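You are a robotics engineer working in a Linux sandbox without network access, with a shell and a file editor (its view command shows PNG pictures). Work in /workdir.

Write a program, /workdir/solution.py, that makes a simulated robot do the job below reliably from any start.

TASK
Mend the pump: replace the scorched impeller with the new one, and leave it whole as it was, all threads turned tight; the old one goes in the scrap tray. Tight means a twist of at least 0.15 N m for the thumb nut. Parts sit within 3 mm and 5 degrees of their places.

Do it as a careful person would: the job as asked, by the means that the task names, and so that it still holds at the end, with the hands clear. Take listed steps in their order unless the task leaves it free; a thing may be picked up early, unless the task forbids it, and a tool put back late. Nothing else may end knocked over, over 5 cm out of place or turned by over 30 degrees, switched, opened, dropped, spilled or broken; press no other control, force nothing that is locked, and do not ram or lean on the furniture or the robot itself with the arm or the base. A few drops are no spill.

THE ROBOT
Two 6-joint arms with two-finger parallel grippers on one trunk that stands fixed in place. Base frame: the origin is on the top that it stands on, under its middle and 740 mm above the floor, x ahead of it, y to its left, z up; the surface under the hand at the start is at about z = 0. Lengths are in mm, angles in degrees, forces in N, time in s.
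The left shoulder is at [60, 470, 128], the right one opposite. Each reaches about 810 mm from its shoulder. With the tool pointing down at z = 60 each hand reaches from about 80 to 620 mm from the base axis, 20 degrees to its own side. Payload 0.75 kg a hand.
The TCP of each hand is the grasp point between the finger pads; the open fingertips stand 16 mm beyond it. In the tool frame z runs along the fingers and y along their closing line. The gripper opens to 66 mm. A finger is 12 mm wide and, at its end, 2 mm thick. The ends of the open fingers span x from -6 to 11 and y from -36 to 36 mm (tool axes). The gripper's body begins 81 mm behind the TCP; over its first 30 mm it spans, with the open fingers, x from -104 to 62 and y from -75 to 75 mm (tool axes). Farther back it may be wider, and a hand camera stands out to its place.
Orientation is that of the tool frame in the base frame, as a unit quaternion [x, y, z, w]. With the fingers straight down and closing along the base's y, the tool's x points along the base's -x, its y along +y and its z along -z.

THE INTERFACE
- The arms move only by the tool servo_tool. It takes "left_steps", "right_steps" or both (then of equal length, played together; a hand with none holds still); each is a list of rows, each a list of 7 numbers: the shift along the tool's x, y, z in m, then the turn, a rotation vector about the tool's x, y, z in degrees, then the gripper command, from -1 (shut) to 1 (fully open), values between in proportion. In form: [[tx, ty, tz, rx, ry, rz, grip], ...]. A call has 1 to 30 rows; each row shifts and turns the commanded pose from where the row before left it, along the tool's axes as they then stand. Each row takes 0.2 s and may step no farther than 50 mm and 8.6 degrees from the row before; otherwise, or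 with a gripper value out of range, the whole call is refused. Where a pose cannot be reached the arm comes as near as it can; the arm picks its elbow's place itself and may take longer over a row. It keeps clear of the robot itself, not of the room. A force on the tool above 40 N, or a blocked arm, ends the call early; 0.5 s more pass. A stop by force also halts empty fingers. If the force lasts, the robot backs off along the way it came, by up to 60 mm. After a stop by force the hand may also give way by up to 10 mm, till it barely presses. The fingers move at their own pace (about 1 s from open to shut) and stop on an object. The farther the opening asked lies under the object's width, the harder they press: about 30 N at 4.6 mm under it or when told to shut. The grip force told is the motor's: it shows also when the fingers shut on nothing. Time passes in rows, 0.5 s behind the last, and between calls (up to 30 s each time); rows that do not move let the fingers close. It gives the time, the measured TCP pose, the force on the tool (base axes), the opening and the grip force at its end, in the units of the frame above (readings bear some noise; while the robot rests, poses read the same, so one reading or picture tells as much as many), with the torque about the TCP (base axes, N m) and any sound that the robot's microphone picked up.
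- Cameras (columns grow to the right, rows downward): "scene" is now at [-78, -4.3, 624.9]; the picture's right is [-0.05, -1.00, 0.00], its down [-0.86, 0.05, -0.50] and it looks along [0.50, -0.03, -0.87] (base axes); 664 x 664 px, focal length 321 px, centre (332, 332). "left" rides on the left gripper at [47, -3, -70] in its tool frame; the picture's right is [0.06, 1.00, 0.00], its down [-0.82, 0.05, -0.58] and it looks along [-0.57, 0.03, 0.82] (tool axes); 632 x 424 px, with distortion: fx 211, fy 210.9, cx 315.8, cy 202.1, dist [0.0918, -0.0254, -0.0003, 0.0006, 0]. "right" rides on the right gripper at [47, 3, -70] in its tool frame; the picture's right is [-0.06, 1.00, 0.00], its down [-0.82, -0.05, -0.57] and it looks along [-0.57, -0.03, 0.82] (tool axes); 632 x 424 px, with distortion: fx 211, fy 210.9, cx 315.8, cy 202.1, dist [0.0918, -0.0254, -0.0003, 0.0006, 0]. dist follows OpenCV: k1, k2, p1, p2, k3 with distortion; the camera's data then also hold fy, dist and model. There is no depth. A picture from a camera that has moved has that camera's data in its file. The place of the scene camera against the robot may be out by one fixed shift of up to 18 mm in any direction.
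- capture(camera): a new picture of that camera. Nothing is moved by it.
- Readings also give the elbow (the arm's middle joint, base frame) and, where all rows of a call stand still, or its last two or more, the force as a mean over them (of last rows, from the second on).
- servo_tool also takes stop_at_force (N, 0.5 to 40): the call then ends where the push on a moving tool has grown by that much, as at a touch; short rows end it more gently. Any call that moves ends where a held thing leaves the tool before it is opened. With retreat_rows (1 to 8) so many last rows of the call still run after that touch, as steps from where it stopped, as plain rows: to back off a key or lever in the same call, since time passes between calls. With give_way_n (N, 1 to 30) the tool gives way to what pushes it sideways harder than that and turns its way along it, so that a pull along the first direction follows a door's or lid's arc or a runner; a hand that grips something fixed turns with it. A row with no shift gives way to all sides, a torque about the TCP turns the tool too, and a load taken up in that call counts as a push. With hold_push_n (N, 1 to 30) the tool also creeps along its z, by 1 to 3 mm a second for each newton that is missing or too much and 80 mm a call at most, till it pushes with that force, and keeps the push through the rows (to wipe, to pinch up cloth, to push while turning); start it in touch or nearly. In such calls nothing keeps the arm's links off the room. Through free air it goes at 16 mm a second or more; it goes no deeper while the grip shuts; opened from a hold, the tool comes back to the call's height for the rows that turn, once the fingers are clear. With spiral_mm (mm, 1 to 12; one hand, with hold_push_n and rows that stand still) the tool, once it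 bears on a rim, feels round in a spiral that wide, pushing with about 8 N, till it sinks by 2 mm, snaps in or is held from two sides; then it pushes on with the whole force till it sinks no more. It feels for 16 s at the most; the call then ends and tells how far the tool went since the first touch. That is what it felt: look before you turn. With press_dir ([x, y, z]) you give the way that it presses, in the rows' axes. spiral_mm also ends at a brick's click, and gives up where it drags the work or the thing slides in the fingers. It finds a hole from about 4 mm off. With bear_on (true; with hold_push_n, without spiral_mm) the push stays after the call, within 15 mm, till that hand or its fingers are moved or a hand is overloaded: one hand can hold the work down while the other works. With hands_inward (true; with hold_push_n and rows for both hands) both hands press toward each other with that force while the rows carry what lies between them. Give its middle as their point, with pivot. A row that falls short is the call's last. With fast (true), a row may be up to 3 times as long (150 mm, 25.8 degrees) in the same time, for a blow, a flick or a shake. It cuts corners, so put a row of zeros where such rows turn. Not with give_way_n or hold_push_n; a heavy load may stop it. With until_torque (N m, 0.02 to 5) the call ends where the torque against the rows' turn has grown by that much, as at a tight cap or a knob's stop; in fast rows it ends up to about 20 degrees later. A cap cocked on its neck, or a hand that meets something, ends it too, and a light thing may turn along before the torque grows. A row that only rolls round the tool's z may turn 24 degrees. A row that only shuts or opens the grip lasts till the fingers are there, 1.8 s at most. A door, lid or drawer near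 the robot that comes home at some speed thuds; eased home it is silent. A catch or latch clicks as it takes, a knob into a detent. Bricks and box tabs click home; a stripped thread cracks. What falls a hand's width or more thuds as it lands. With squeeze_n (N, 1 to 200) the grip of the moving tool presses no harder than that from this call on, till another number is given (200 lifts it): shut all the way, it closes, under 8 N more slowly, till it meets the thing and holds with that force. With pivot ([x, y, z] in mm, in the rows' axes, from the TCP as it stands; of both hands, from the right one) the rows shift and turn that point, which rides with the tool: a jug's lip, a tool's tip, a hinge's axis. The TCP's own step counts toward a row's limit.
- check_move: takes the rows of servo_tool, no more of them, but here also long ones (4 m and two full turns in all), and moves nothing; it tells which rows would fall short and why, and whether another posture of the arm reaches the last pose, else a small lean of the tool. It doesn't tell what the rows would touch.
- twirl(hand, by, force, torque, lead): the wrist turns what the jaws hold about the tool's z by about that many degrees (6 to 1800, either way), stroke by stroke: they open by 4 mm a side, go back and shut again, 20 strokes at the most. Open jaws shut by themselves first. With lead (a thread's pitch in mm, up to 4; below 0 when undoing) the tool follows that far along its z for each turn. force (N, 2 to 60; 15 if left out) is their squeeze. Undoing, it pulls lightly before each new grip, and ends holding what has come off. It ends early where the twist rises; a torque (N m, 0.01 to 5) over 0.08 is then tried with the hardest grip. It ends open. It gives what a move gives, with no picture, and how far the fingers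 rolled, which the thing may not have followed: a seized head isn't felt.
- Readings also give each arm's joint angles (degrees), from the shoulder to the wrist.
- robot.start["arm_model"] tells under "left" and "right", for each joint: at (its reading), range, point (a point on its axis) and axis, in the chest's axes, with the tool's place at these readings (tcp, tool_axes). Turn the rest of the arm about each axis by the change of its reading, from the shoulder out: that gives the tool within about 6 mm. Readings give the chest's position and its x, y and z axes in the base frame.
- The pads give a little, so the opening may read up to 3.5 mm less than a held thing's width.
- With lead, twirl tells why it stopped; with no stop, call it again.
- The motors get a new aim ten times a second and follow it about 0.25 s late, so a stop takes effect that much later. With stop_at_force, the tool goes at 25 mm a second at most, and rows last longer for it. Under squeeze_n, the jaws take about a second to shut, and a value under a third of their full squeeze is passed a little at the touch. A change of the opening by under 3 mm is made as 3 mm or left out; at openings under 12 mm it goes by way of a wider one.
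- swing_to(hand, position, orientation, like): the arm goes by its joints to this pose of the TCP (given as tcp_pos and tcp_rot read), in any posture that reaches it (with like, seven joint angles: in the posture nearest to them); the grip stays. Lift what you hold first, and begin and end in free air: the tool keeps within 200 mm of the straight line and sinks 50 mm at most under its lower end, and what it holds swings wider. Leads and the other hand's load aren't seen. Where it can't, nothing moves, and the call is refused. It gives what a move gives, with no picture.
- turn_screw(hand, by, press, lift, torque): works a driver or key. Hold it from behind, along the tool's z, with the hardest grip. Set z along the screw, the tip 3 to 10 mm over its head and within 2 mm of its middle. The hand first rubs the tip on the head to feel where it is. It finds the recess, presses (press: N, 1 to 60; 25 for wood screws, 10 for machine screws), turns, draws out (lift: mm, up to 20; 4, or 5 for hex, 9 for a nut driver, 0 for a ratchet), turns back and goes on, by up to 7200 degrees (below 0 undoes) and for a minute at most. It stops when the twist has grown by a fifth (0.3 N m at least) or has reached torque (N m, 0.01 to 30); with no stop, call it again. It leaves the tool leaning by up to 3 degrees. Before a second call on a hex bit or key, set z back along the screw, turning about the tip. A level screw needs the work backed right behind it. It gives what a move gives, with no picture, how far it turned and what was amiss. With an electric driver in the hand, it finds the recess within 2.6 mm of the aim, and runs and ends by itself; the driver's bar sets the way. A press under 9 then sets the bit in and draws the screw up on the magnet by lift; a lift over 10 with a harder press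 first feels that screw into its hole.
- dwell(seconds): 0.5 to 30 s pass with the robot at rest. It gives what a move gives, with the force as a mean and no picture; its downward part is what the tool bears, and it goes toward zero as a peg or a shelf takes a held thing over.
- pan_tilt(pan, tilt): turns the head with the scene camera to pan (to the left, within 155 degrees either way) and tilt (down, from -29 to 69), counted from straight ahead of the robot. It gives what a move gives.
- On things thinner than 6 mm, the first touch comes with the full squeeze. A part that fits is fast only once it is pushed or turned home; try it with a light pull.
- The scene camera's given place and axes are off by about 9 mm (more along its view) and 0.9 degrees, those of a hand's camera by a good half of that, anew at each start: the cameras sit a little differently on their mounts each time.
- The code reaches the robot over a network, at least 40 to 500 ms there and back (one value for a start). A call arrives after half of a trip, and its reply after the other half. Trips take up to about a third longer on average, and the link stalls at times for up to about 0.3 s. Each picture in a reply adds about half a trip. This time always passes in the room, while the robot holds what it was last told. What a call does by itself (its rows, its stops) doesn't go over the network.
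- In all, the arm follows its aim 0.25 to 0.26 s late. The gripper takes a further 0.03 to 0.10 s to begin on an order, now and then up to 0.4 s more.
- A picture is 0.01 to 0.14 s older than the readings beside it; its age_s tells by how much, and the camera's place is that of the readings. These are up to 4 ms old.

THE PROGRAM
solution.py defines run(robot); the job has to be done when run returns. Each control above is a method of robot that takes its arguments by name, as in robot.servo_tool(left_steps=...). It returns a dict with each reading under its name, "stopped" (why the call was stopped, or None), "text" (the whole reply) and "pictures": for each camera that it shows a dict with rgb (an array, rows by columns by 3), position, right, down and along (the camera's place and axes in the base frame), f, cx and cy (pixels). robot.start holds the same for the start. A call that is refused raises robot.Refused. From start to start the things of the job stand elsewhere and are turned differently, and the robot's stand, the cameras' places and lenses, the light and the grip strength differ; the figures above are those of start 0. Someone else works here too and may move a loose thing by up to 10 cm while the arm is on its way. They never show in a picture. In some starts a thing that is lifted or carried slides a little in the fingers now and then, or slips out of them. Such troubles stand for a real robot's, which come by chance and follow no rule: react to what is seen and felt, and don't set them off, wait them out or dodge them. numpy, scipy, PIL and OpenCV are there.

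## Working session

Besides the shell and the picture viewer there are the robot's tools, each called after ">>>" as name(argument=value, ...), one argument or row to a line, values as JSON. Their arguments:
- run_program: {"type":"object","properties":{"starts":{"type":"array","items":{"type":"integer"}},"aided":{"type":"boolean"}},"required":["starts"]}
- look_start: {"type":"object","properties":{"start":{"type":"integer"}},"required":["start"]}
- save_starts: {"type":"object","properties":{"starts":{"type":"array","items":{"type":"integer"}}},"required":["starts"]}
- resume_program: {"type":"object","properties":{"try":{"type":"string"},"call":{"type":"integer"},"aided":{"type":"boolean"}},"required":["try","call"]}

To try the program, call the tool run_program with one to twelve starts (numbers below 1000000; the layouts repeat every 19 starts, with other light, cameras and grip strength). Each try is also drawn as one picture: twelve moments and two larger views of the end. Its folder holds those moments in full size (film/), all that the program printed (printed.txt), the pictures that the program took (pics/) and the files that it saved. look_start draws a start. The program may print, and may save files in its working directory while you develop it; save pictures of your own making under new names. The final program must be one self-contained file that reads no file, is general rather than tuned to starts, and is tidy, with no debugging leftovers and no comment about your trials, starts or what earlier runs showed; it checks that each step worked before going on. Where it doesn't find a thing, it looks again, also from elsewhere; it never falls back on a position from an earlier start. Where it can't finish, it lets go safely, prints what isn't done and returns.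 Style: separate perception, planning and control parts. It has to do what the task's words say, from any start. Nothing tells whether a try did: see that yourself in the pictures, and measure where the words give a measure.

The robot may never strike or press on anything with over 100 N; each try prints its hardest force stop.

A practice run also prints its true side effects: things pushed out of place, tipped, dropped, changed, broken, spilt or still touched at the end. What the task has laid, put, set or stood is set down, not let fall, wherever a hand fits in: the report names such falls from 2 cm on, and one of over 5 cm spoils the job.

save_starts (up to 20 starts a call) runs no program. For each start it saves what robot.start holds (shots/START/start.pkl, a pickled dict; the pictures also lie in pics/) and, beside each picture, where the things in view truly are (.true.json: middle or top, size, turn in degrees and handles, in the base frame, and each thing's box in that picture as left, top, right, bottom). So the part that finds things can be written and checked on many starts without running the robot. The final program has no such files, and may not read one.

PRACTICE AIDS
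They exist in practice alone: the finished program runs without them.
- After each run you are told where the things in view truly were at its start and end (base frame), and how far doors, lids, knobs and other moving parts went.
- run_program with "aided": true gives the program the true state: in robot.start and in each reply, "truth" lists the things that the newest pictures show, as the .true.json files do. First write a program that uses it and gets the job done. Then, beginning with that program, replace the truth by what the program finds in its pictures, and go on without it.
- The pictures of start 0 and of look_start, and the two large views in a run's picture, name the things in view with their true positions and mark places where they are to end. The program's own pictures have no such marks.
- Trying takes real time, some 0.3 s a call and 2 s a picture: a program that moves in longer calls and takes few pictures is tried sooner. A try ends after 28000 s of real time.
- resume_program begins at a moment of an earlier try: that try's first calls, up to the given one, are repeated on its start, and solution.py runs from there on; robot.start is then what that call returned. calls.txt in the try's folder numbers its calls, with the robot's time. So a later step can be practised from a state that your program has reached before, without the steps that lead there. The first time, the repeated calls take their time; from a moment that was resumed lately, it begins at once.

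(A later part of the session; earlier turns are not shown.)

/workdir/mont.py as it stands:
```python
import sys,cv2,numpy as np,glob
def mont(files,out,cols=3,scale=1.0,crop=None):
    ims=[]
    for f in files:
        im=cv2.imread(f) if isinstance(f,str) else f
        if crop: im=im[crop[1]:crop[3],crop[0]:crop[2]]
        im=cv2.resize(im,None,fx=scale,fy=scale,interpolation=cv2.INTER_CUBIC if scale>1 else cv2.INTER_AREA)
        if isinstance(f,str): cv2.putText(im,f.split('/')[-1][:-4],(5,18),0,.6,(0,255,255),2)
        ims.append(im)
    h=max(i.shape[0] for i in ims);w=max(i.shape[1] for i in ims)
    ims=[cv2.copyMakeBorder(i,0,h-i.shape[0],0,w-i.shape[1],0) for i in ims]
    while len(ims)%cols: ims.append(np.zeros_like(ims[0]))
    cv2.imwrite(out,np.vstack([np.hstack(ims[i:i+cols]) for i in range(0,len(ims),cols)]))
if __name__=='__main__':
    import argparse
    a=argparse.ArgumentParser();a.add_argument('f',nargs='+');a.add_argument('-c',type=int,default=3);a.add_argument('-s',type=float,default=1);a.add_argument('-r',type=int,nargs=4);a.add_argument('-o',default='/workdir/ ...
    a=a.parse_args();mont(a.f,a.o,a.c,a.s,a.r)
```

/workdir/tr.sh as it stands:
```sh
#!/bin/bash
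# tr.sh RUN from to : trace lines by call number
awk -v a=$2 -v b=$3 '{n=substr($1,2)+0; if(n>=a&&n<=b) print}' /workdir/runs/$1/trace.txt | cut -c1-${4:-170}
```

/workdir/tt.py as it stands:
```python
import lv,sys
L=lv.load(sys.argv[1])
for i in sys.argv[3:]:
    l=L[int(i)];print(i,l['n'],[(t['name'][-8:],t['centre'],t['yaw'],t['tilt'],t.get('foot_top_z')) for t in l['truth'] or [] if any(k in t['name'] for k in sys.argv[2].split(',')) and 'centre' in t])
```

```bash
cd /workdir; ./tr.sh 026_start60 652 860 200 | sed -E 's/ +/ /g' | cut -c1-150 | grep -E "find|colour|PRINT|INJECT|SEARCH|follow" | head -60; python tt.py 026_start60 nut 190 200 250; python lv.py 026_start60 190 191 192 193 194 196 -c 3 -s 1
```

```text
[652 t1017 p182] follow 9 r tip [259.17 -85.72 158.57] F[-0.4 0. -2.7] gap 31.7 err [-0.21 -0.8 1. ] j [63. 14. 82. -1. 84. 2.]
[653 t1020 p182] follow 8 r tip [318.37 19.48 56.98] F[-2.8 -4.7 -0.7] gap 31.7 err [-0.73 0.14 -0.03] j [63. 44. 51. -2. 84. 4.]
[654 t1020 p183] find thumb nut 0.97 70 [319.56 19.97 11.29 0.02 -0. 65.38]
[654 t1020 p183] colour 0.82
[655 t1024 p183] follow 7 r tip [319.15 20.93 30.89] F[0.4 0.9 0. ] gap 31.7 err [-0.39 1.06 -0.4 ] j [63. 46. 53. -2. 81. 1.]
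[658 t1026 p184] follow 4 r tip [319.46 20.96 16.49] F[0.3 1.2 2.5] gap 31.7 err [-0.48 0.26 0.92] j [63. 47. 54. -2. 79. 1.]
[668 t1036 p186] follow 5 r tip [319.65 19.39 42.78] F[-0.9 0. -1.6] gap 20.9 err [-0.1 -0.4 -3.09] j [63. 46. 51. -2. 84. 1.]
[670 t1039 p187] follow 11 r tip [ 269.8 -141.49 168.58] F[2.3 3.9 0.5] gap 20.9 err [ 0.39 -1.3 5.02] j [ 58. 5. 92. -1. 81. -44.]
[670 t1039 p187] INJECT ('drop', 10, 0.8) [ 269.7 -141.14 164.29]
[672 t1042 p187] PRINT the thumb nut slipped out of the fingers; trying again
[675 t1047 p187] follow 12 r tip [ 269.69 -144.11 212.7 ] F[-1.5 -2. -2.2] gap 26.0 err [-0.09 -1.91 -0.5 ] j [ 58. 4. 85. -1. 89. -45.]
[677 t1051 p187] follow 8 r tip [ 269.34 -143.05 159.2 ] F[0.6 1.3 1.9] gap 32.0 err [-0.11 -0.75 0.96] j [58. 5. 94. -2. 80. 1.]
[678 t1051 p188] find thumb nut 0.64 50 [ 297.52 -86.46 34.19 -120.4 18.66 115.33]
[678 t1051 p188] colour 0.0
[678 t1051 p188] SEARCH
[679 t1056 p188] follow 13 r tip [ 271.33 -390.85 228.99] F[ 0.6 -0.6 -1.3] gap 32.0 err [ 1.2 -1.23 -1.01] j [ 20. -27. 113. 0. 92. 24.]
[681 t1060 p189] follow 13 r tip [ 144.76 -231.14 91.47] F[ 0.1 -2.8 -0.6] gap 32.0 err [ 1.84 -3.27 0.07] j [ 72. -15. 130. -2. 65. 31.]
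[682 t1060 p190] find thumb nut 0.85 68 [ 152.78 -231.7 12.05 -113.74 27.22 111.13]
[682 t1060 p190] colour 0.65
[683 t1067 p190] follow 19 r tip [ 122.68 -215.89 38.95] F[0.3 0.8 2.1] gap 32.0 err [ 1.08 -0.39 1.28] j [105. 18. 121. -36. 85. 154.]
[684 t1067 p191] find thumb nut 0.77 60 [ 130.49 -236.01 10.17 23.61 4.01 145.82]
[684 t1067 p191] colour 0.02
[684 t1067 p191] SEARCH
[685 t1073 p191] follow 20 r tip [ 273.4 -391.09 231.28] F[-0.6 -0.4 -1.9] gap 32.0 err [ 3.29 -1.39 1.28] j [ 20. -26. 112. 0. 92. 23.]
[687 t1077 p192] follow 13 r tip [ 141.71 -226.64 90.94] F[-1.1 -2.6 -0.5] gap 32.0 err [-1.29 -2.22 -0.46] j [ 73. -14. 129. -2. 65. 32.]
[688 t1077 p193] find thumb nut 0.82 69 [ 152.22 -232.43 12.35 -112.6 27.08 111.93]
[688 t1077 p193] colour 0.65
[689 t1084 p193] follow 19 r tip [ 122.46 -217. 39.58] F[0.3 1.4 1.5] gap 32.0 err [ 1.04 -0.69 1.08] j [105. 17. 121. -36. 84. 153.]
[690 t1084 p194] find thumb nut 0.7 54 [ 133.27 -241.71 10.3 16.38 4.67 140.71]
[690 t1084 p194] colour 0.0
[690 t1084 p194] SEARCH
[691 t1090 p194] follow 20 r tip [ 272.35 -388.86 230.8 ] F[ 0.4 0. -3. ] gap 32.0 err [2.37 0.83 0.8 ] j [ 21. -26. 112. 0. 93. 24.]
[693 t1094 p195] follow 13 r tip [ 152.03 -232.01 92.41] F[-0.3 -2.3 -1.2] gap 32.0 err [-0.24 0.45 1.01] j [ 71. -15. 129. -2. 65. 29.]
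[694 t1094 p196] find thumb nut 0.89 71 [ 152.08 -232.02 13.29 -113.33 27.51 111.09]
[694 t1094 p196] colour 0.53
[695 t1100 p196] follow 19 r tip [ 120.91 -216.3 40.29] F[-0.6 1.5 1.5] gap 32.0 err [-0.17 -0.59 1.23] j [105. 18. 120. -35. 86. 153.]
[696 t1100 p197] find thumb nut 0.86 66 [ 123.97 -231.46 22.05 27.92 0.69 163.46]
[696 t1100 p197] colour 0.0
[696 t1100 p197] SEARCH
[697 t1107 p197] follow 20 r tip [ 270.84 -388.08 231.18] F[ 0. 0.2 -2. ] gap 32.0 err [0.87 1.63 1.18] j [ 21. -26. 112. 0. 93. 24.]
[699 t1111 p198] follow 13 r tip [ 143.22 -224.77 91.8 ] F[-0.7 -2. -1. ] gap 32.0 err [ 0.28 -0.35 0.4 ] j [ 73. -14. 129. -2. 65. 31.]
[700 t1111 p199] find thumb nut 0.86 74 [ 152.21 -232.11 12.32 -112.52 27.42 111.61]
[700 t1111 p199] colour 0.7
[701 t1117 p199] follow 19 r tip [ 121.37 -216.22 40. ] F[-0.9 1.3 0.7] gap 32.0 err [-0.12 -0.42 1.57] j [105. 18. 121. -35. 85. 154.]
[702 t1117 p200] find thumb nut 0.51 43 [ 143.95 -248.92 -3.04 -0.04 0.03 152.68]
[702 t1117 p200] SEARCH
[703 t1124 p200] follow 20 r tip [ 272.2 -388.31 233.05] F[-0.1 -0.7 -1.3] gap 32.0 err [2.14 1.33 3.05] j [ 21. -26. 112. 0. 93. 23.]
[705 t1128 p201] follow 13 r tip [ 141.34 -225.33 91.77] F[-1.2 -2.3 -1.4] gap 32.0 err [-0.62 -0.53 0.37] j [ 73. -14. 129. -2. 65. 32.]
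[706 t1128 p202] find thumb nut 0.86 74 [ 152.64 -231.51 11.82 -111.99 26.86 112.45]
[706 t1128 p202] colour 0.67
[707 t1134 p202] follow 19 r tip [ 122.99 -216.5 38.08] F[-0.3 0.3 1.5] gap 32.0 err [ 0.9 -0.85 -0.34] j [105. 17. 121. -35. 84. 153.]
[708 t1134 p203] find thumb nut 0.63 19 [ 135.15 -392.82 27.21 0. -0.03 121.83]
[708 t1134 p203] find thumb nut 0.7 55 [ 130.08 -235.61 11.5 22.64 -8.03 169.75]
[708 t1134 p203] colour 0.02
[708 t1134 p203] SEARCH
[709 t1141 p203] follow 20 r tip [ 271.42 -388.46 232.77] F[-0.2 0.5 -2.6] gap 32.0 err [1.36 1.15 2.77] j [ 21. -27. 112. 0. 93. 23.]
[711 t1145 p204] follow 13 r tip [ 142.72 -228.42 91.37] F[-1.8 -2.3 -0.7] gap 32.0 err [ 0.3 -0.42 -0.03] j [ 73. -15. 129. -2. 65. 31.]
[712 t1145 p205] find thumb nut 0.9 74 [ 152.02 -231.14 11.71 -112.07 27.71 111.52]
[712 t1145 p205] colour 0.68
[713 t1152 p205] follow 19 r tip [ 120.55 -214.57 37.97] F[0.6 1.3 1.7] gap 32.0 err [-0.98 0.13 -0.04] j [105. 18. 120. -35. 85. 154.]
190 682 [('humb nut', [326.0, -132.0, 118.0], -24.0, 0, [111.0, 125.0]), ('humb nut', [258.0, -88.0, 118.0], -106.0, 0, [111.0, 125.0]), ('humb nut', [145.0, -232.0, 11.0], -118.0, 90, [-3.0, 25.0])]
200 702 [('humb nut', [326.0, -132.0, 118.0], -24.0, 0, [111.0, 125.0]), ('humb nut', [258.0, -88.0, 118.0], -106.0, 0, [111.0, 125.0]), ('humb nut', [145.0, -232.0, 11.0], -118.0, 90, [-3.0, 25.0])]
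250 810 [('humb nut', [326.0, -132.0, 118.0], -24.0, 0, [111.0, 125.0]), ('humb nut', [258.0, -88.0, 118.0], -106.0, 0, [111.0, 125.0]), ('humb nut', [145.0, -232.0, 11.0], -118.0, 90, [-3.0, 25.0])]
```

View /workdir/v/a.png

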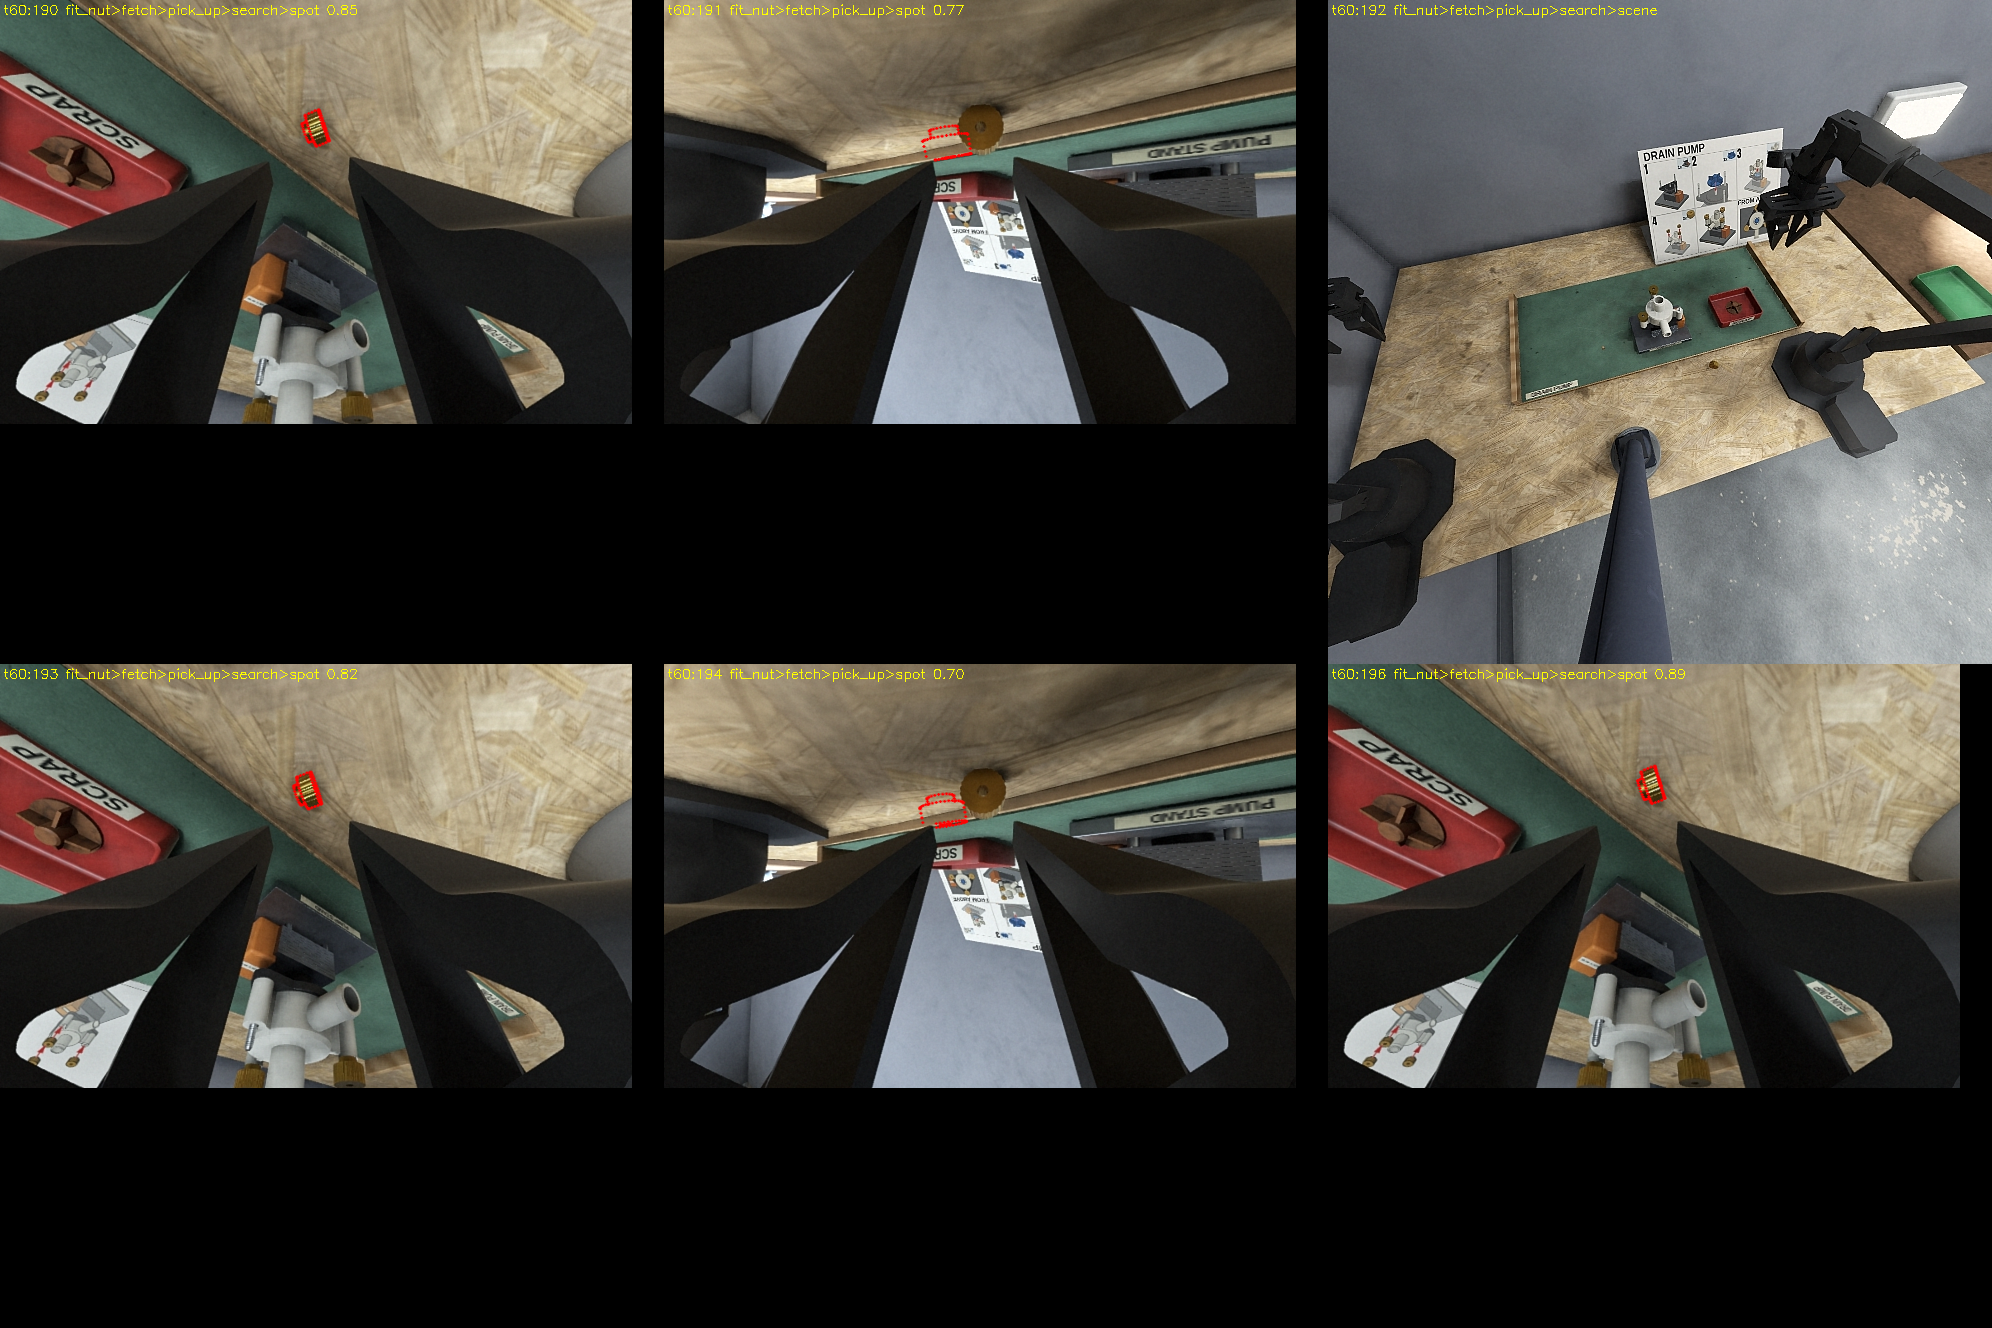

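```bash
cd /workdir; ./tr.sh 026_start62 758 780 200 | sed -E 's/ +/ /g' | cut -c1-150 | head -50; python tt.py 026_start62 nut 162 163; python lv.py 026_start62 163 164 165 166 167 -c 3 -s 1; ./tr.sh 026_start55 712 726 200 | sed -E 's/ +/ /g' | cut -c1-150
```

```text
[758 t1109 p159] pump 0 0.72 97 [ 0.06 0.45 -0.53 -0.14 0.17 -0.38]
[758 t1109 p159] track housing 0.74 230 [ 0.17 -0.77 0.51 -0.12 -0.14 -0.01]
[758 t1109 p159] ===== 8 tighten nut 1 p housing [273.0, 17.0, 113.0] y-91.0 t0; impeller [278.0, 18.0, 99.0] y4.0 t0; thumb nut [427.0, 56.0, 18.0] y
[758 t1109 p159] INJECT ('belief', 8, '0', (-20, 90))
[758 t1109 p159] PICK_UP
[758 t1109 p159] ENGAGE
[758 t1109 p159] REST
[759 t1111 p159] roll 1 (0, 32) True twist -0.04 l tip [282.44 29.19 180.21] F[-2.3 4.8 -1. ] gap 31.9
[760 t1115 p159] follow 15 l tip [404.68 169.79 52.34] F[ 2.5 -1.6 -0.7] gap 31.9 err [-2.01 -0.55 3.92] j [ 30. 18. 102. 33. 53. 111.]
[761 t1115 p160] find thumb nut 0.14 9 [427.23 176. 21.61 99.45 43.53 -99.24]
[761 t1115 p160] SEARCH
[761 t1115 p160] REST
[762 t1121 p160] follow 16 l tip [267.53 390.68 233.71] F[ 1.1 0.1 -2.3] gap 31.9 err [-2.81 0.97 3.71] j [ 21. -25. 110. 1. 96. 19.]
[762 t1121 p160] REST
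[763 t1121 p161] ENGAGE
[763 t1121 p161] REST
[764 t1127 p161] follow 20 l tip [427.36 67.29 90.9 ] F[-4.8 4.5 0. ] gap 31.9 err [-1.3 -0.49 -0.5 ] j [47. 46. 42. 1. 95. 0.]
[765 t1127 p162] track thumb nut 0.79 57 [-0.03 0.03 0.14 -0.01 0.02 -0. ]
[765 t1127 p162] find thumb nut 0.79 57 [427.85 67.3 11.88 0.01 0.02 106.85]
[765 t1127 p162] colour 0.85
[765 t1127 p162] ENGAGE
[765 t1127 p162] REST
[766 t1132 p162] follow 11 l tip [428.83 65.27 57. ] F[-1.9 2.7 0.2] gap 31.9 err [ 1. -2.05 -0.87] j [ 47. 47. 46. 1. 90. -73.]
[767 t1132 p163] find thumb nut 0.77 53 [423.1 60.87 9.01 -11.81 25.25 18.19]
[767 t1132 p163] colour 0.44
[767 t1132 p163] ENGAGE
[767 t1132 p163] REST
[768 t1136 p163] follow 6 l tip [443.06 71.86 50.67] F[-3.9 3.1 -0.8] gap 31.9 err [ 2.13 -1.09 1.02] j [ 37. 61. 25. 27. 106. -107.]
[769 t1136 p164] track thumb nut 0.9 70 [ 0.32 0.2 0.29 -0.17 0.05 0. ]
[769 t1136 p164] find thumb nut 0.9 70 [431.28 64.14 16.39 -0.14 0.12 45.35]
[769 t1136 p164] colour 0.57
[769 t1136 p164] ENGAGE
[769 t1136 p164] REST
[770 t1140 p164] follow 6 l tip [429.21 64.67 55.41] F[ 4.5 -4.7 0.6] gap 31.9 err [-1.93 0.23 -6.98] j [ 47. 48. 44. 1. 91. -75.]
[771 t1140 p165] find thumb nut 0.72 51 [423.57 58.58 16.57 -24.73 40.77 45.37]
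[771 t1140 p165] colour 0.41
[771 t1140 p165] ENGAGE
[771 t1140 p165] REST
[772 t1145 p165] follow 5 l tip [432.8 77.19 52.24] F[ 4.4 -3.8 -0.2] gap 31.9 err [-0.23 1.2 -4.7 ] j [ 36. 42. 60. 27. 80. -102.]
[773 t1145 p166] track thumb nut 0.9 69 [ 0.3 0.36 0.41 -0.18 0.05 -0. ]
[773 t1145 p166] find thumb nut 0.9 69 [430.57 64.23 15.58 -0.14 0.13 55.12]
[773 t1145 p166] colour 0.44
[773 t1145 p166] ENGAGE
[773 t1145 p166] REST
[774 t1148 p166] follow 4 l tip [430.87 62.65 64.58] F[-4. 4.4 -0.7] gap 31.9 err [ 0.23 -1.54 2.99] j [ 47. 47. 45. 2. 91. -81.]
[775 t1148 p167] find thumb nut 0.8 55 [422.18 61.45 9.63 -8.48 25.62 16.85]
[775 t1148 p167] colour 0.46
[775 t1148 p167] PRINT GIVING UP the thumb nut is out of reach
[775 t1148 p167] Traceback (most recent call last):
[775 t1148 p167] RECOVER
162 765 [('humb nut', [427.0, 56.0, 18.0], 102.0, 0, [11.0, 25.0]), ('humb nut', [256.0, 235.0, 18.0], -162.0, 0, [11.0, 25.0]), ('humb nut', [446.0, 116.0, 18.0], -174.0, 0, [11.0, 25.0])]
163 767 [('humb nut', [427.0, 56.0, 18.0], 102.0, 0, [11.0, 25.0]), ('humb nut', [256.0, 235.0, 18.0], -162.0, 0, [11.0, 25.0]), ('humb nut', [446.0, 116.0, 18.0], -174.0, 0, [11.0, 25.0])]
[712 t1010 p203] roll 1 (3, 0) True twist 0.3 l tip [261.5 71.69 115.45] F[ 0. -1.7 3.5] gap 20.9
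[714 t1012 p203] roll 1 (0, 32) True twist 0.02 l tip [261.6 71.93 115.53] F[ 0.2 -0.6 -0.4] gap 31.9
[715 t1012 p204] pump 0 0.81 176 [ 0.24 -0.07 -0.1 -0.21 -0.08 0.14]
[715 t1012 p204] track thumb nut 0.92 66 [-0.38 -0.2 0.4 -0.16 0.06 0. ]
[715 t1012 p204] nut height -0.46
[716 t1015 p204] follow 9 l tip [261.37 72.84 157.62] F[ 0.7 1.1 -2.7] gap 31.9 err [-0.3 1.2 0.61] j [ 63. 19. 74. -0. 89. -31.]
[716 t1015 p204] ===== 10 tighten nut 3 p housing [274.0, 19.0, 113.0] y-88.0 t0; impeller [279.0, 19.0, 98.0] y92.0 t0; thumb nut [327.0, 21.0, 118.0
[716 t1015 p204] PICK_UP
[716 t1015 p204] ENGAGE
[716 t1015 p204] REST
[717 t1018 p204] follow 11 l tip [247.08 266.29 63.64] F[ 2.2 -2.2 -1.1] gap 31.9 err [-0.8 0.64 4.77] j [ 48. -7. 128. 0. 60. -32.]
[718 t1018 p205] track thumb nut 0.83 60 [-0.02 0.07 0.15 -0.04 -0. -0. ]
[718 t1018 p205] find thumb nut 0.83 60 [249.87 265.29 11.87 -0.03 0.04 103.73]
[718 t1018 p205] colour 0.82
[718 t1018 p205] CLOSE_IN
[719 t1022 p205] follow 8 l tip [246.82 263.45 32.53] F[ 0.5 -0.7 1.4] gap 31.9 err [-3.06 -1.7 0.66] j [ 48. -2. 130. 0. 54. -27.]
[723 t1025 p205] settle 4 [ 0.16 0.28 -0.15 -0.64 -0.44 0.01] [ 1.4 -2. 0. ]
[724 t1025 p206] track thumb nut 0.0 0 [ 0. 0. -0. 0. 0. 0.]
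[724 t1025 p206] PRINT the thumb nut is no longer between the fingers; trying again
[724 t1025 p206] RECOVER
[726 t1027 p206] roll 1 (0, 41.9) True twist 0.02 l tip [250.19 265.29 31.16] F[ 2.3 -1.5 -0.6] gap 41.9
```

View /workdir/v/a.png

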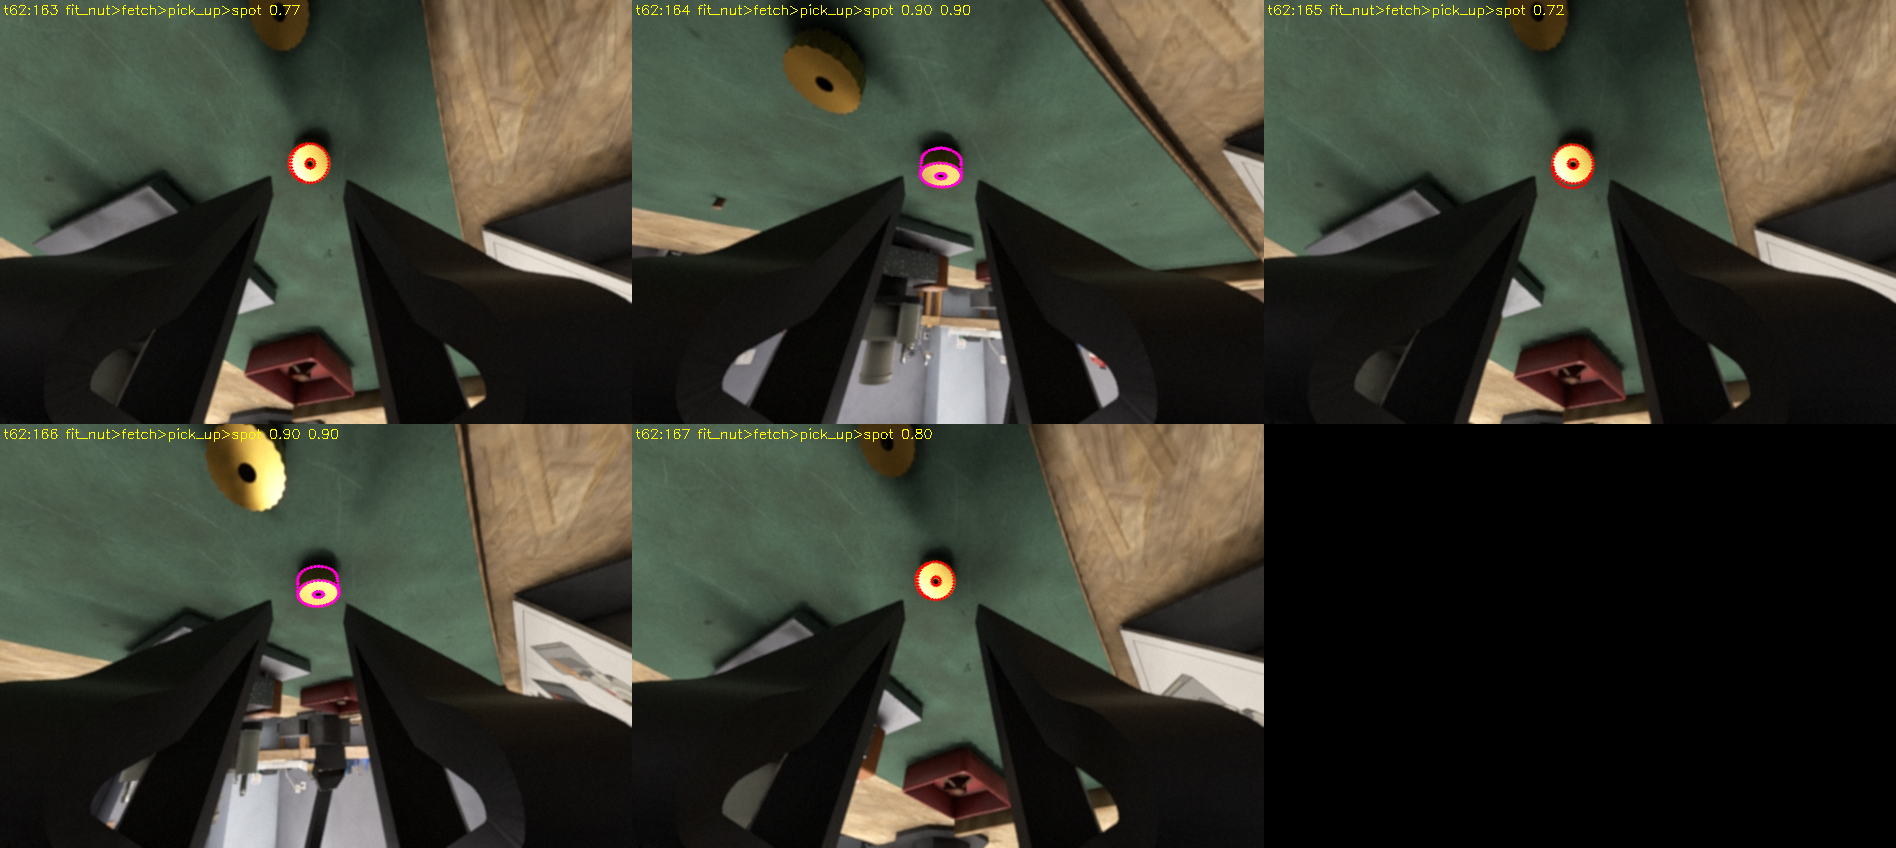

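```bash
cd /workdir && wc -l src/*.py && cat src/1_geometry.py src/2_models.py
```

```text
  148 src/1_geometry.py
  250 src/2_models.py
  329 src/3_perception.py
  255 src/4_control.py
  299 src/5_planning.py
  690 src/6_job.py
 1971 total
"""Mends the pump.

The three thumb nuts and the housing come off and are parked on the mat, the scorched impeller goes
into the scrap tray, the new one is pushed onto the shaft, and housing and nuts go back on.

The scene camera tells roughly where things are. For all close work, edge models of the parts are
fitted to the hand camera's pictures, and the pump is the reference that corrects the arms' readings.
Lengths are in mm and angles in degrees; a pose is a 4 x 4 matrix.
"""
import contextlib
import itertools
from dataclasses import dataclass, field
from typing import NamedTuple

import cv2
import numpy as np
from scipy.spatial import cKDTree
from scipy.spatial.transform import Rotation


class Trouble(Exception):
    """The job cannot be finished."""


class Mishap(Trouble):
    """A step went wrong, but may be tried again."""


class Slip(Mishap):
    """A thing has left the fingers."""

    def __init__(self, thing):
        super().__init__(f'the {thing.part.name} slipped out of the fingers')
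        self.thing = thing


class PumpLost(Mishap):
    """The pump is not seen where it stood."""


# ======================================================================================== geometry

def rot(v):
    return cv2.Rodrigues(np.asarray(v, float))[0]


def rotvec(R):
    return Rotation.from_matrix(R).as_rotvec()


def make(R, p):
    T = np.eye(4)
    T[:3, :3], T[:3, 3] = R, p
    return T


def at(x=0., y=0., z=0., yaw=0.):
    return make(rot([0, 0, np.radians(yaw)]), [x, y, z])


def inv(T):
    return make(T[:3, :3].T, -T[:3, :3].T @ T[:3, 3])


def apply(T, points):
    return np.asarray(points) @ T[:3, :3].T + T[:3, 3]


def unit(v):
    return np.asarray(v, float) / np.linalg.norm(v, axis=-1, keepdims=True)


def beyond(values, limit):
    """By how much each value exceeds the limit, either way."""
    return values - np.clip(values, -limit, limit)


def shifted(T, d):
    return make(T[:3, :3], T[:3, 3] + d)


def raised(T, height):
    return shifted(T, [0, 0, height])


def backed(T, distance):
    """The tool drawn back along its fingers."""
    return T @ at(z=-distance)


def pitched(angle):
    return make(rot([0, np.radians(angle), 0]), 0)


def nudged(T, x, centre):
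    """T shifted by x[:3] and turned about centre by x[3:] (radians), all in its own frame."""
    R = rot(x[3:])
    return T @ make(R, centre - R @ centre + x[:3])


def offset(A, B):
    """The shift and the turn that lead from pose A to pose B, in the outer frame's axes."""
    return np.r_[B[:3, 3] - A[:3, 3], np.degrees(rotvec(B[:3, :3] @ A[:3, :3].T))]


def within(error, tolerance):
    """Whether an offset keeps to a tolerance: sideways, in height, in tilt and in yaw."""
    sizes = np.hypot(*error[:2]), abs(error[2]), np.hypot(*error[3:5]), abs(error[5])
    return bool(np.all(np.less(sizes, tolerance)))


def apart(A, B):
    return float(np.hypot(*(A[:2, 3] - B[:2, 3])))


def yaw_of(T):
    return float(np.degrees(np.arctan2(T[1, 0] - T[0, 1], T[0, 0] + T[1, 1])))


def tilt_of(T):
    return float(np.degrees(np.arccos(np.clip(T[2, 2], -1, 1))))


def skew_of(grip):
    """By how much a grip (or a hold) differs from one that comes straight down on a thing."""
    return 180 - tilt_of(grip)


def upright(T):
    return at(*T[:3, 3], yaw_of(T))


def between(A, B, step, turn):
    """Poses on the straight way from A to B, at most step mm and turn degrees apart."""
    r, d = rotvec(A[:3, :3].T @ B[:3, :3]), B[:3, 3] - A[:3, 3]
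    n = int(np.ceil(max(np.linalg.norm(d) / step, np.degrees(np.linalg.norm(r)) / turn, 1)))
    return [make(A[:3, :3] @ rot(r * i / n), A[:3, 3] + d * i / n) for i in range(1, n + 1)]


def circle(radius, n, span=(0, 360)):
    a = np.radians(span[0] + (span[1] - span[0]) * (np.arange(n) + .5) / n)
    return radius * np.column_stack([np.cos(a), np.sin(a), 0 * a])


def rectangle(x, y, half_x, half_y):
    return np.array([[-1, -1], [1, -1], [1, 1], [-1, 1]]) * [half_x, half_y] + [x, y]


# ============================================================================= models of the things

class Shape:
    """A rigid thing: convex solids, which hide what lies behind them, and the edges to look for.

    Of a solid, the edges named are looked for: t for top, b for bottom, s for a cylinder's sides
    and o for its outline, which runs along the top on the far side and along the bottom on the near side.
    """

    def __init__(self):
        self.cylinders, self.prisms, self.hulls, self.flanks = [], [], [], []
        self.points, self.tangents, self.backs = np.zeros((3, 0, 3))

    def _add_edges(self, points, tangents, backs):
        """An edge counts only for an eye on the side that its back points to."""
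        self.points = np.vstack([self.points, points])
        self.tangents = np.vstack([self.tangents, tangents])
        self.backs = np.vstack([self.backs, backs])

    def _add_rim(self, points, tangents, drop):
        """A counter-clockwise edge, or the outline of a wall that drops from it."""
        inward = np.cross([0, 0, drop], tangents)
        self._add_edges(points, tangents, inward)
        if drop:
            self._add_edges(points - [0, 0, drop], tangents, -inward)

    def ring(self, centre, radius, n, span=(0, 360), drop=0):
        spokes = circle(1, n, span)
        self._add_rim(centre + radius * spokes, np.cross([0, 0, 1], spokes), drop)

    def line(self, a, b, n, drop=0):
        way = np.subtract(b, a)
        self._add_rim(a + np.outer((np.arange(n) + .5) / n, way), np.tile(unit(way), (n, 1)), drop)

    def cylinder(self, xy, radius, z0, z1, edges='', n=20, n_side=6):
        self.cylinders.append((inv(at(*xy)), radius, z0, z1))
        self.hulls.append(np.vstack([circle(radius, 16) + [*xy, z] for z in (z0, z1)]))
        for edge, z, drop in (('t', z1, 0), ('b', z0, 0), ('o', z1, z1 - z0)):
            if edge in edges:
                self.ring([*xy, z], radius, n, drop=drop)
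        if 's' in edges:
            self.flanks.append((at(*xy), radius, np.linspace(z0, z1, n_side + 2)[1:-1]))

    def prism(self, corners, z0, z1, edges='', n=20):
        """The corners run counter-clockwise."""
        a = np.array(corners, float)
        b = np.roll(a, -1, 0)
        normals = unit(np.cross(np.column_stack([b - a, np.zeros(len(a))]), [0, 0, 1]))
        self.prisms.append((np.vstack([normals, [0, 0, 1], [0, 0, -1]]),
                            np.r_[(normals[:, :2] * a).sum(1), z1, -z0]))
        self.hulls.append(np.array([[*p, z] for p in a for z in (z0, z1)]))
        if 't' in edges:
            for p, q in zip(a, b):
                self.line([*p, z1], [*q, z1], n)

    def join(self, other, T, edges=True):
        R = T[:3, :3]
        self.cylinders += [(F @ inv(T), *size) for F, *size in other.cylinders]
        self.prisms += [(N @ R.T, d + N @ R.T @ T[:3, 3]) for N, d in other.prisms]
        self.hulls += [apply(T, hull) for hull in other.hulls]
        if edges:
            self.flanks += [(T @ F, *size) for F, *size in other.flanks]
            self._add_edges(apply(T, other.points), other.tangents @ R.T, other.backs @ R.T)
        return self

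    def hides(self, points, eye, skin=.25):
        """Which of the points lie behind a solid, seen from the eye."""
        hidden = np.zeros(len(points), bool)
        for F, radius, z0, z1 in self.cylinders:
            p = apply(F, points)
            d = apply(F, eye) - p + 1e-9
            a, b = (d[:, :2] ** 2).sum(1), (p[:, :2] * d[:, :2]).sum(1)
            square = b * b - a * ((p[:, :2] ** 2).sum(1) - (radius - skin) ** 2)
            root = np.sqrt(np.maximum(square, 0))
            s0, s1 = (z0 + skin - p[:, 2]) / d[:, 2], (z1 - skin - p[:, 2]) / d[:, 2]
            enter = np.maximum(np.maximum((-b - root) / a, np.minimum(s0, s1)), 0)
            leave = np.minimum(np.minimum((-b + root) / a, np.maximum(s0, s1)), 1)
            hidden |= (square > 0) & (enter < leave)
        for N, d in self.prisms:
            rate = (eye - points) @ N.T + 1e-9
            s = (d - skin - points @ N.T) / rate
            enter = np.maximum(np.where(rate < 0, s, 0).max(1), 0)
            hidden |= enter < np.minimum(np.where(rate > 0, s, 1).min(1), 1)
        return hidden

    def edges(self, eye):
        """Points and tangents of the edges in sight from the eye."""
        counted = ((eye - self.points) * self.backs).sum(1) >= 0
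        points, tangents = [self.points[counted]], [self.tangents[counted]]
        for F, radius, heights in self.flanks:
            x, y, _ = apply(inv(F), eye)
            spread = np.arccos(radius / max(np.hypot(x, y), radius))
            for a in np.arctan2(y, x) + np.array([spread, -spread]):
                points.append(apply(F, [[radius * np.cos(a), radius * np.sin(a), z] for z in heights]))
                tangents.append(np.tile(F[:3, 2], (len(heights), 1)))
        points, tangents = np.vstack(points), np.vstack(tangents)
        seen = ~self.hides(points, eye)
        return points[seen], tangents[seen]


MAT_Z = 11.             # the top of the green mat, on which everything stands
TIP = 16.               # the fingertips lie this far beyond the TCP
PAD = np.array([3.5, 0, TIP - 4.5])     # between the ends of the pads, in the tool's frame
STUD_ANGLES = (0, 115, -115)
STUDS = [48 * np.array([np.cos(a), np.sin(a)]) for a in np.radians(STUD_ANGLES)]
STUD_TOP = 123.
THREAD_LENGTH = 4.8     # a nut this far over its seat is off the thread


def motor_shape():
    """The motor on its plate. The origin lies on the table, under the shaft."""
    s, thickness, lobe, body = Shape(), 6, 8.8, 35.9
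    s.prism(rectangle(0, 0, 54.5, 69.35), MAT_Z, 24.4, 't', n=24)
    s.prism(rectangle(0, 0, 24, 30), 20, 55)
    s.prism(rectangle(0, -44, 20, 16), 20, 58)
    corners = []
    for i in range(3):
        a, b, c = (STUDS[k % 3] for k in (i - 1, i, i + 1))
        normals = [unit([d[1], -d[0]]) for d in (b - a, c - b)]
        first, last = (np.degrees(np.arctan2(n[1], n[0])) for n in normals)
        s.ring([*b, 85], lobe, 8, (first, first + (last - first) % 360), thickness)
        for stretch in ((0, .22), (.78, 1)):
            s.line(*([*(b + (c - b) * t + lobe * normals[1]), 85] for t in stretch), 7, thickness)
        s.ring([0, 0, 85], body, 9, (last - 18, last + 18), thickness)
        corners += [b + lobe * n for n in (normals[0], unit(sum(normals)), normals[1])]
        s.cylinder(b, 2.44, 85, 119, 's', n_side=10)
        s.cylinder(b, 1.47, 119, STUD_TOP, 't', n=8)
    s.prism(corners, 85 - thickness, 85)
    s.cylinder([0, 0], body, 85 - thickness, 85)
    s.cylinder([0, 0], 27.75, 85, 88.26, 't', n=44)
    return s


def housing_shape():
    s = Shape()
    for stud, angle in zip(STUDS, STUD_ANGLES):
        s.cylinder(stud, 7.56, 0, 26.2, 'ts')
        s.ring([*stud, 26.2], 3.08, 12)
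        s.prism(apply(at(yaw=angle), np.pad(rectangle(36, 0, 6, 2), ((0, 0), (0, 1))))[:, :2], 0, 24)
    s.cylinder([0, 0], 32.6, 0, 3, 'b', n=60)
    s.cylinder([0, 0], 31, 3, 26.4, 'ts', n=60)
    s.cylinder([0, 0], 12.77, 26, 51, 's')
    s.cylinder([0, 0], 12.98, 51, 56.24, 't', n=36)
    s.ring([0, 0, 56.24], 9.83, 30)
    outlet = Shape()
    outlet.cylinder([0, 0], 9.49, 26, 62, 's', n_side=14)
    outlet.cylinder([0, 0], 10, 62, 68)
    return s.join(outlet, make(rot([0, -np.pi / 2, 0]), [0, 0, 12.75]))


def nut_shape():
    s = Shape()
    s.cylinder([0, 0], 11.37, 4.3, 14, 'tbs', n=36, n_side=3)
    s.cylinder([0, 0], 7, 0, 4.3, 'bs', n=22, n_side=2)
    for z in (0, 14):
        s.ring([0, 0, z], 2.7, 12)
    return s


def impeller_shape():
    s, vane = Shape(), Shape()
    s.cylinder([0, 0], 22.03, 0, 2.5, 'o', n=48)
    s.cylinder([0, 0], 7.4, 0, 15.8, 't', n=24)
    s.cylinder([0, 0], 6.31, 0, 17, 't')
    vane.prism(rectangle(13.72, 0, 7.72, 1.2), 0, 11.9)
    for y in (-1.2, 1.2):
        vane.line([8, y, 11.9], [20.5, y, 11.9], 6)
    for yaw in range(0, 360, 90):
        s.join(vane, at(yaw=yaw))
    return s


def tray_shape():
    s = Shape()
    for k in (1, -1):
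        s.line([-50, 47.5 * k, 28], [50, 47.5 * k, 28], 20)
        s.line([60 * k, -38, 28], [60 * k, 38, 28], 16)
    s.hulls.append(np.array([[*p, 28] for p in rectangle(0, 0, 60, 47.5)]))
    return s


def finger_shape(gap):
    """The fingers as the hand camera sees them, in the tool's frame."""
    s = Shape()
    corners = np.array([[8.42, 2.06, TIP], [8.42, -.1, TIP], [-1.34, -.1, TIP],
                        [-17.82, 4.56, -30], [13.76, 13.14, -10]]) + [0, gap / 2, 0]
    for side in (1, -1):
        c = corners * [1, side, 1]
        s.line(c[1], c[2], 6)
        s.line(c[0], c[4], 20)
        s.line(c[2], c[3], 30)
        s.hulls.append(c)
    return s


@dataclass(frozen=True, eq=False)
class Part:
    """A kind of loose thing. Its frame lies in the middle of its foot, z up."""
    name: str
    shape: Shape
    colour: str
    radius: float
    height: float
    middle: float           # the height of what the cameras mostly see of it
    area: float             # of what they see, in square mm
    symmetry: int           # it looks the same after a turn by this angle
    plumb: float            # a measured lean below this angle is put down to noise
    grips: tuple = ()       # the yaws of the tool at which it can be gripped
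    hold: float = 0         # the height of the fingertips when they grip it
    gap: float = 0          # the fingers' gap on it
    opening: float = 0      # and around it
    entry: float = 0        # it first meets the pump this far over its seat
    falls: tuple = ()       # the tilts at which it may lie after a fall, each with a turn about its axis

    @property
    def centre(self):
        return np.array([0, 0, self.middle])

    @property
    def hull(self):
        return np.vstack(self.shape.hulls)

    def laid(self, T, level=MAT_Z):
        """T raised or lowered till the part lies on the level."""
        return raised(T, level - apply(T, self.hull)[:, 2].min())

    def stood(self, T):
        """T made upright about the part's centre."""
        return at(*(apply(T, self.centre) - self.centre), yaw_of(T))


NUT = Part('thumb nut', nut_shape(), 'brass', 11.4, 14, 11, 480, 15, 11,
           tuple(range(0, 360, 15)), hold=4.8, gap=21.3, opening=32, entry=12,
           falls=((45, 0), (90, 0), (180, 0)))
HOUSING = Part('housing', housing_shape(), 'white', 62, 56, 26, 4500, 360, 0,
               (0, 25, -25), hold=30, gap=23.8, opening=42, entry=38)
NEW_IMPELLER, OLD_IMPELLER = (
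    Part(name, impeller_shape(), colour, 22, 17, 6, 1500, 90, 5,
         (0, 90, 180, 270), hold=1.5, gap=42.3, opening=52, entry=14,
         falls=((92, 0), (122, 45), (153, 45), (162, 0), (180, 0)))
    for name, colour in (('new impeller', 'blue'), ('scorched impeller', 'brown')))
TRAY = Part('scrap tray', tray_shape(), 'red', 70, 28, 20, 11400, 180, 20)
TRAY_FLOOR = 4.

MOTOR = motor_shape()
MOTOR_CENTRE = np.array([0, 0, 100.])
IMPELLER_SEAT, HOUSING_SEAT = at(z=89.3), at(z=85)
NUT_SEATS = [at(*stud, 111, angle) for stud, angle in zip(STUDS, STUD_ANGLES)]
```

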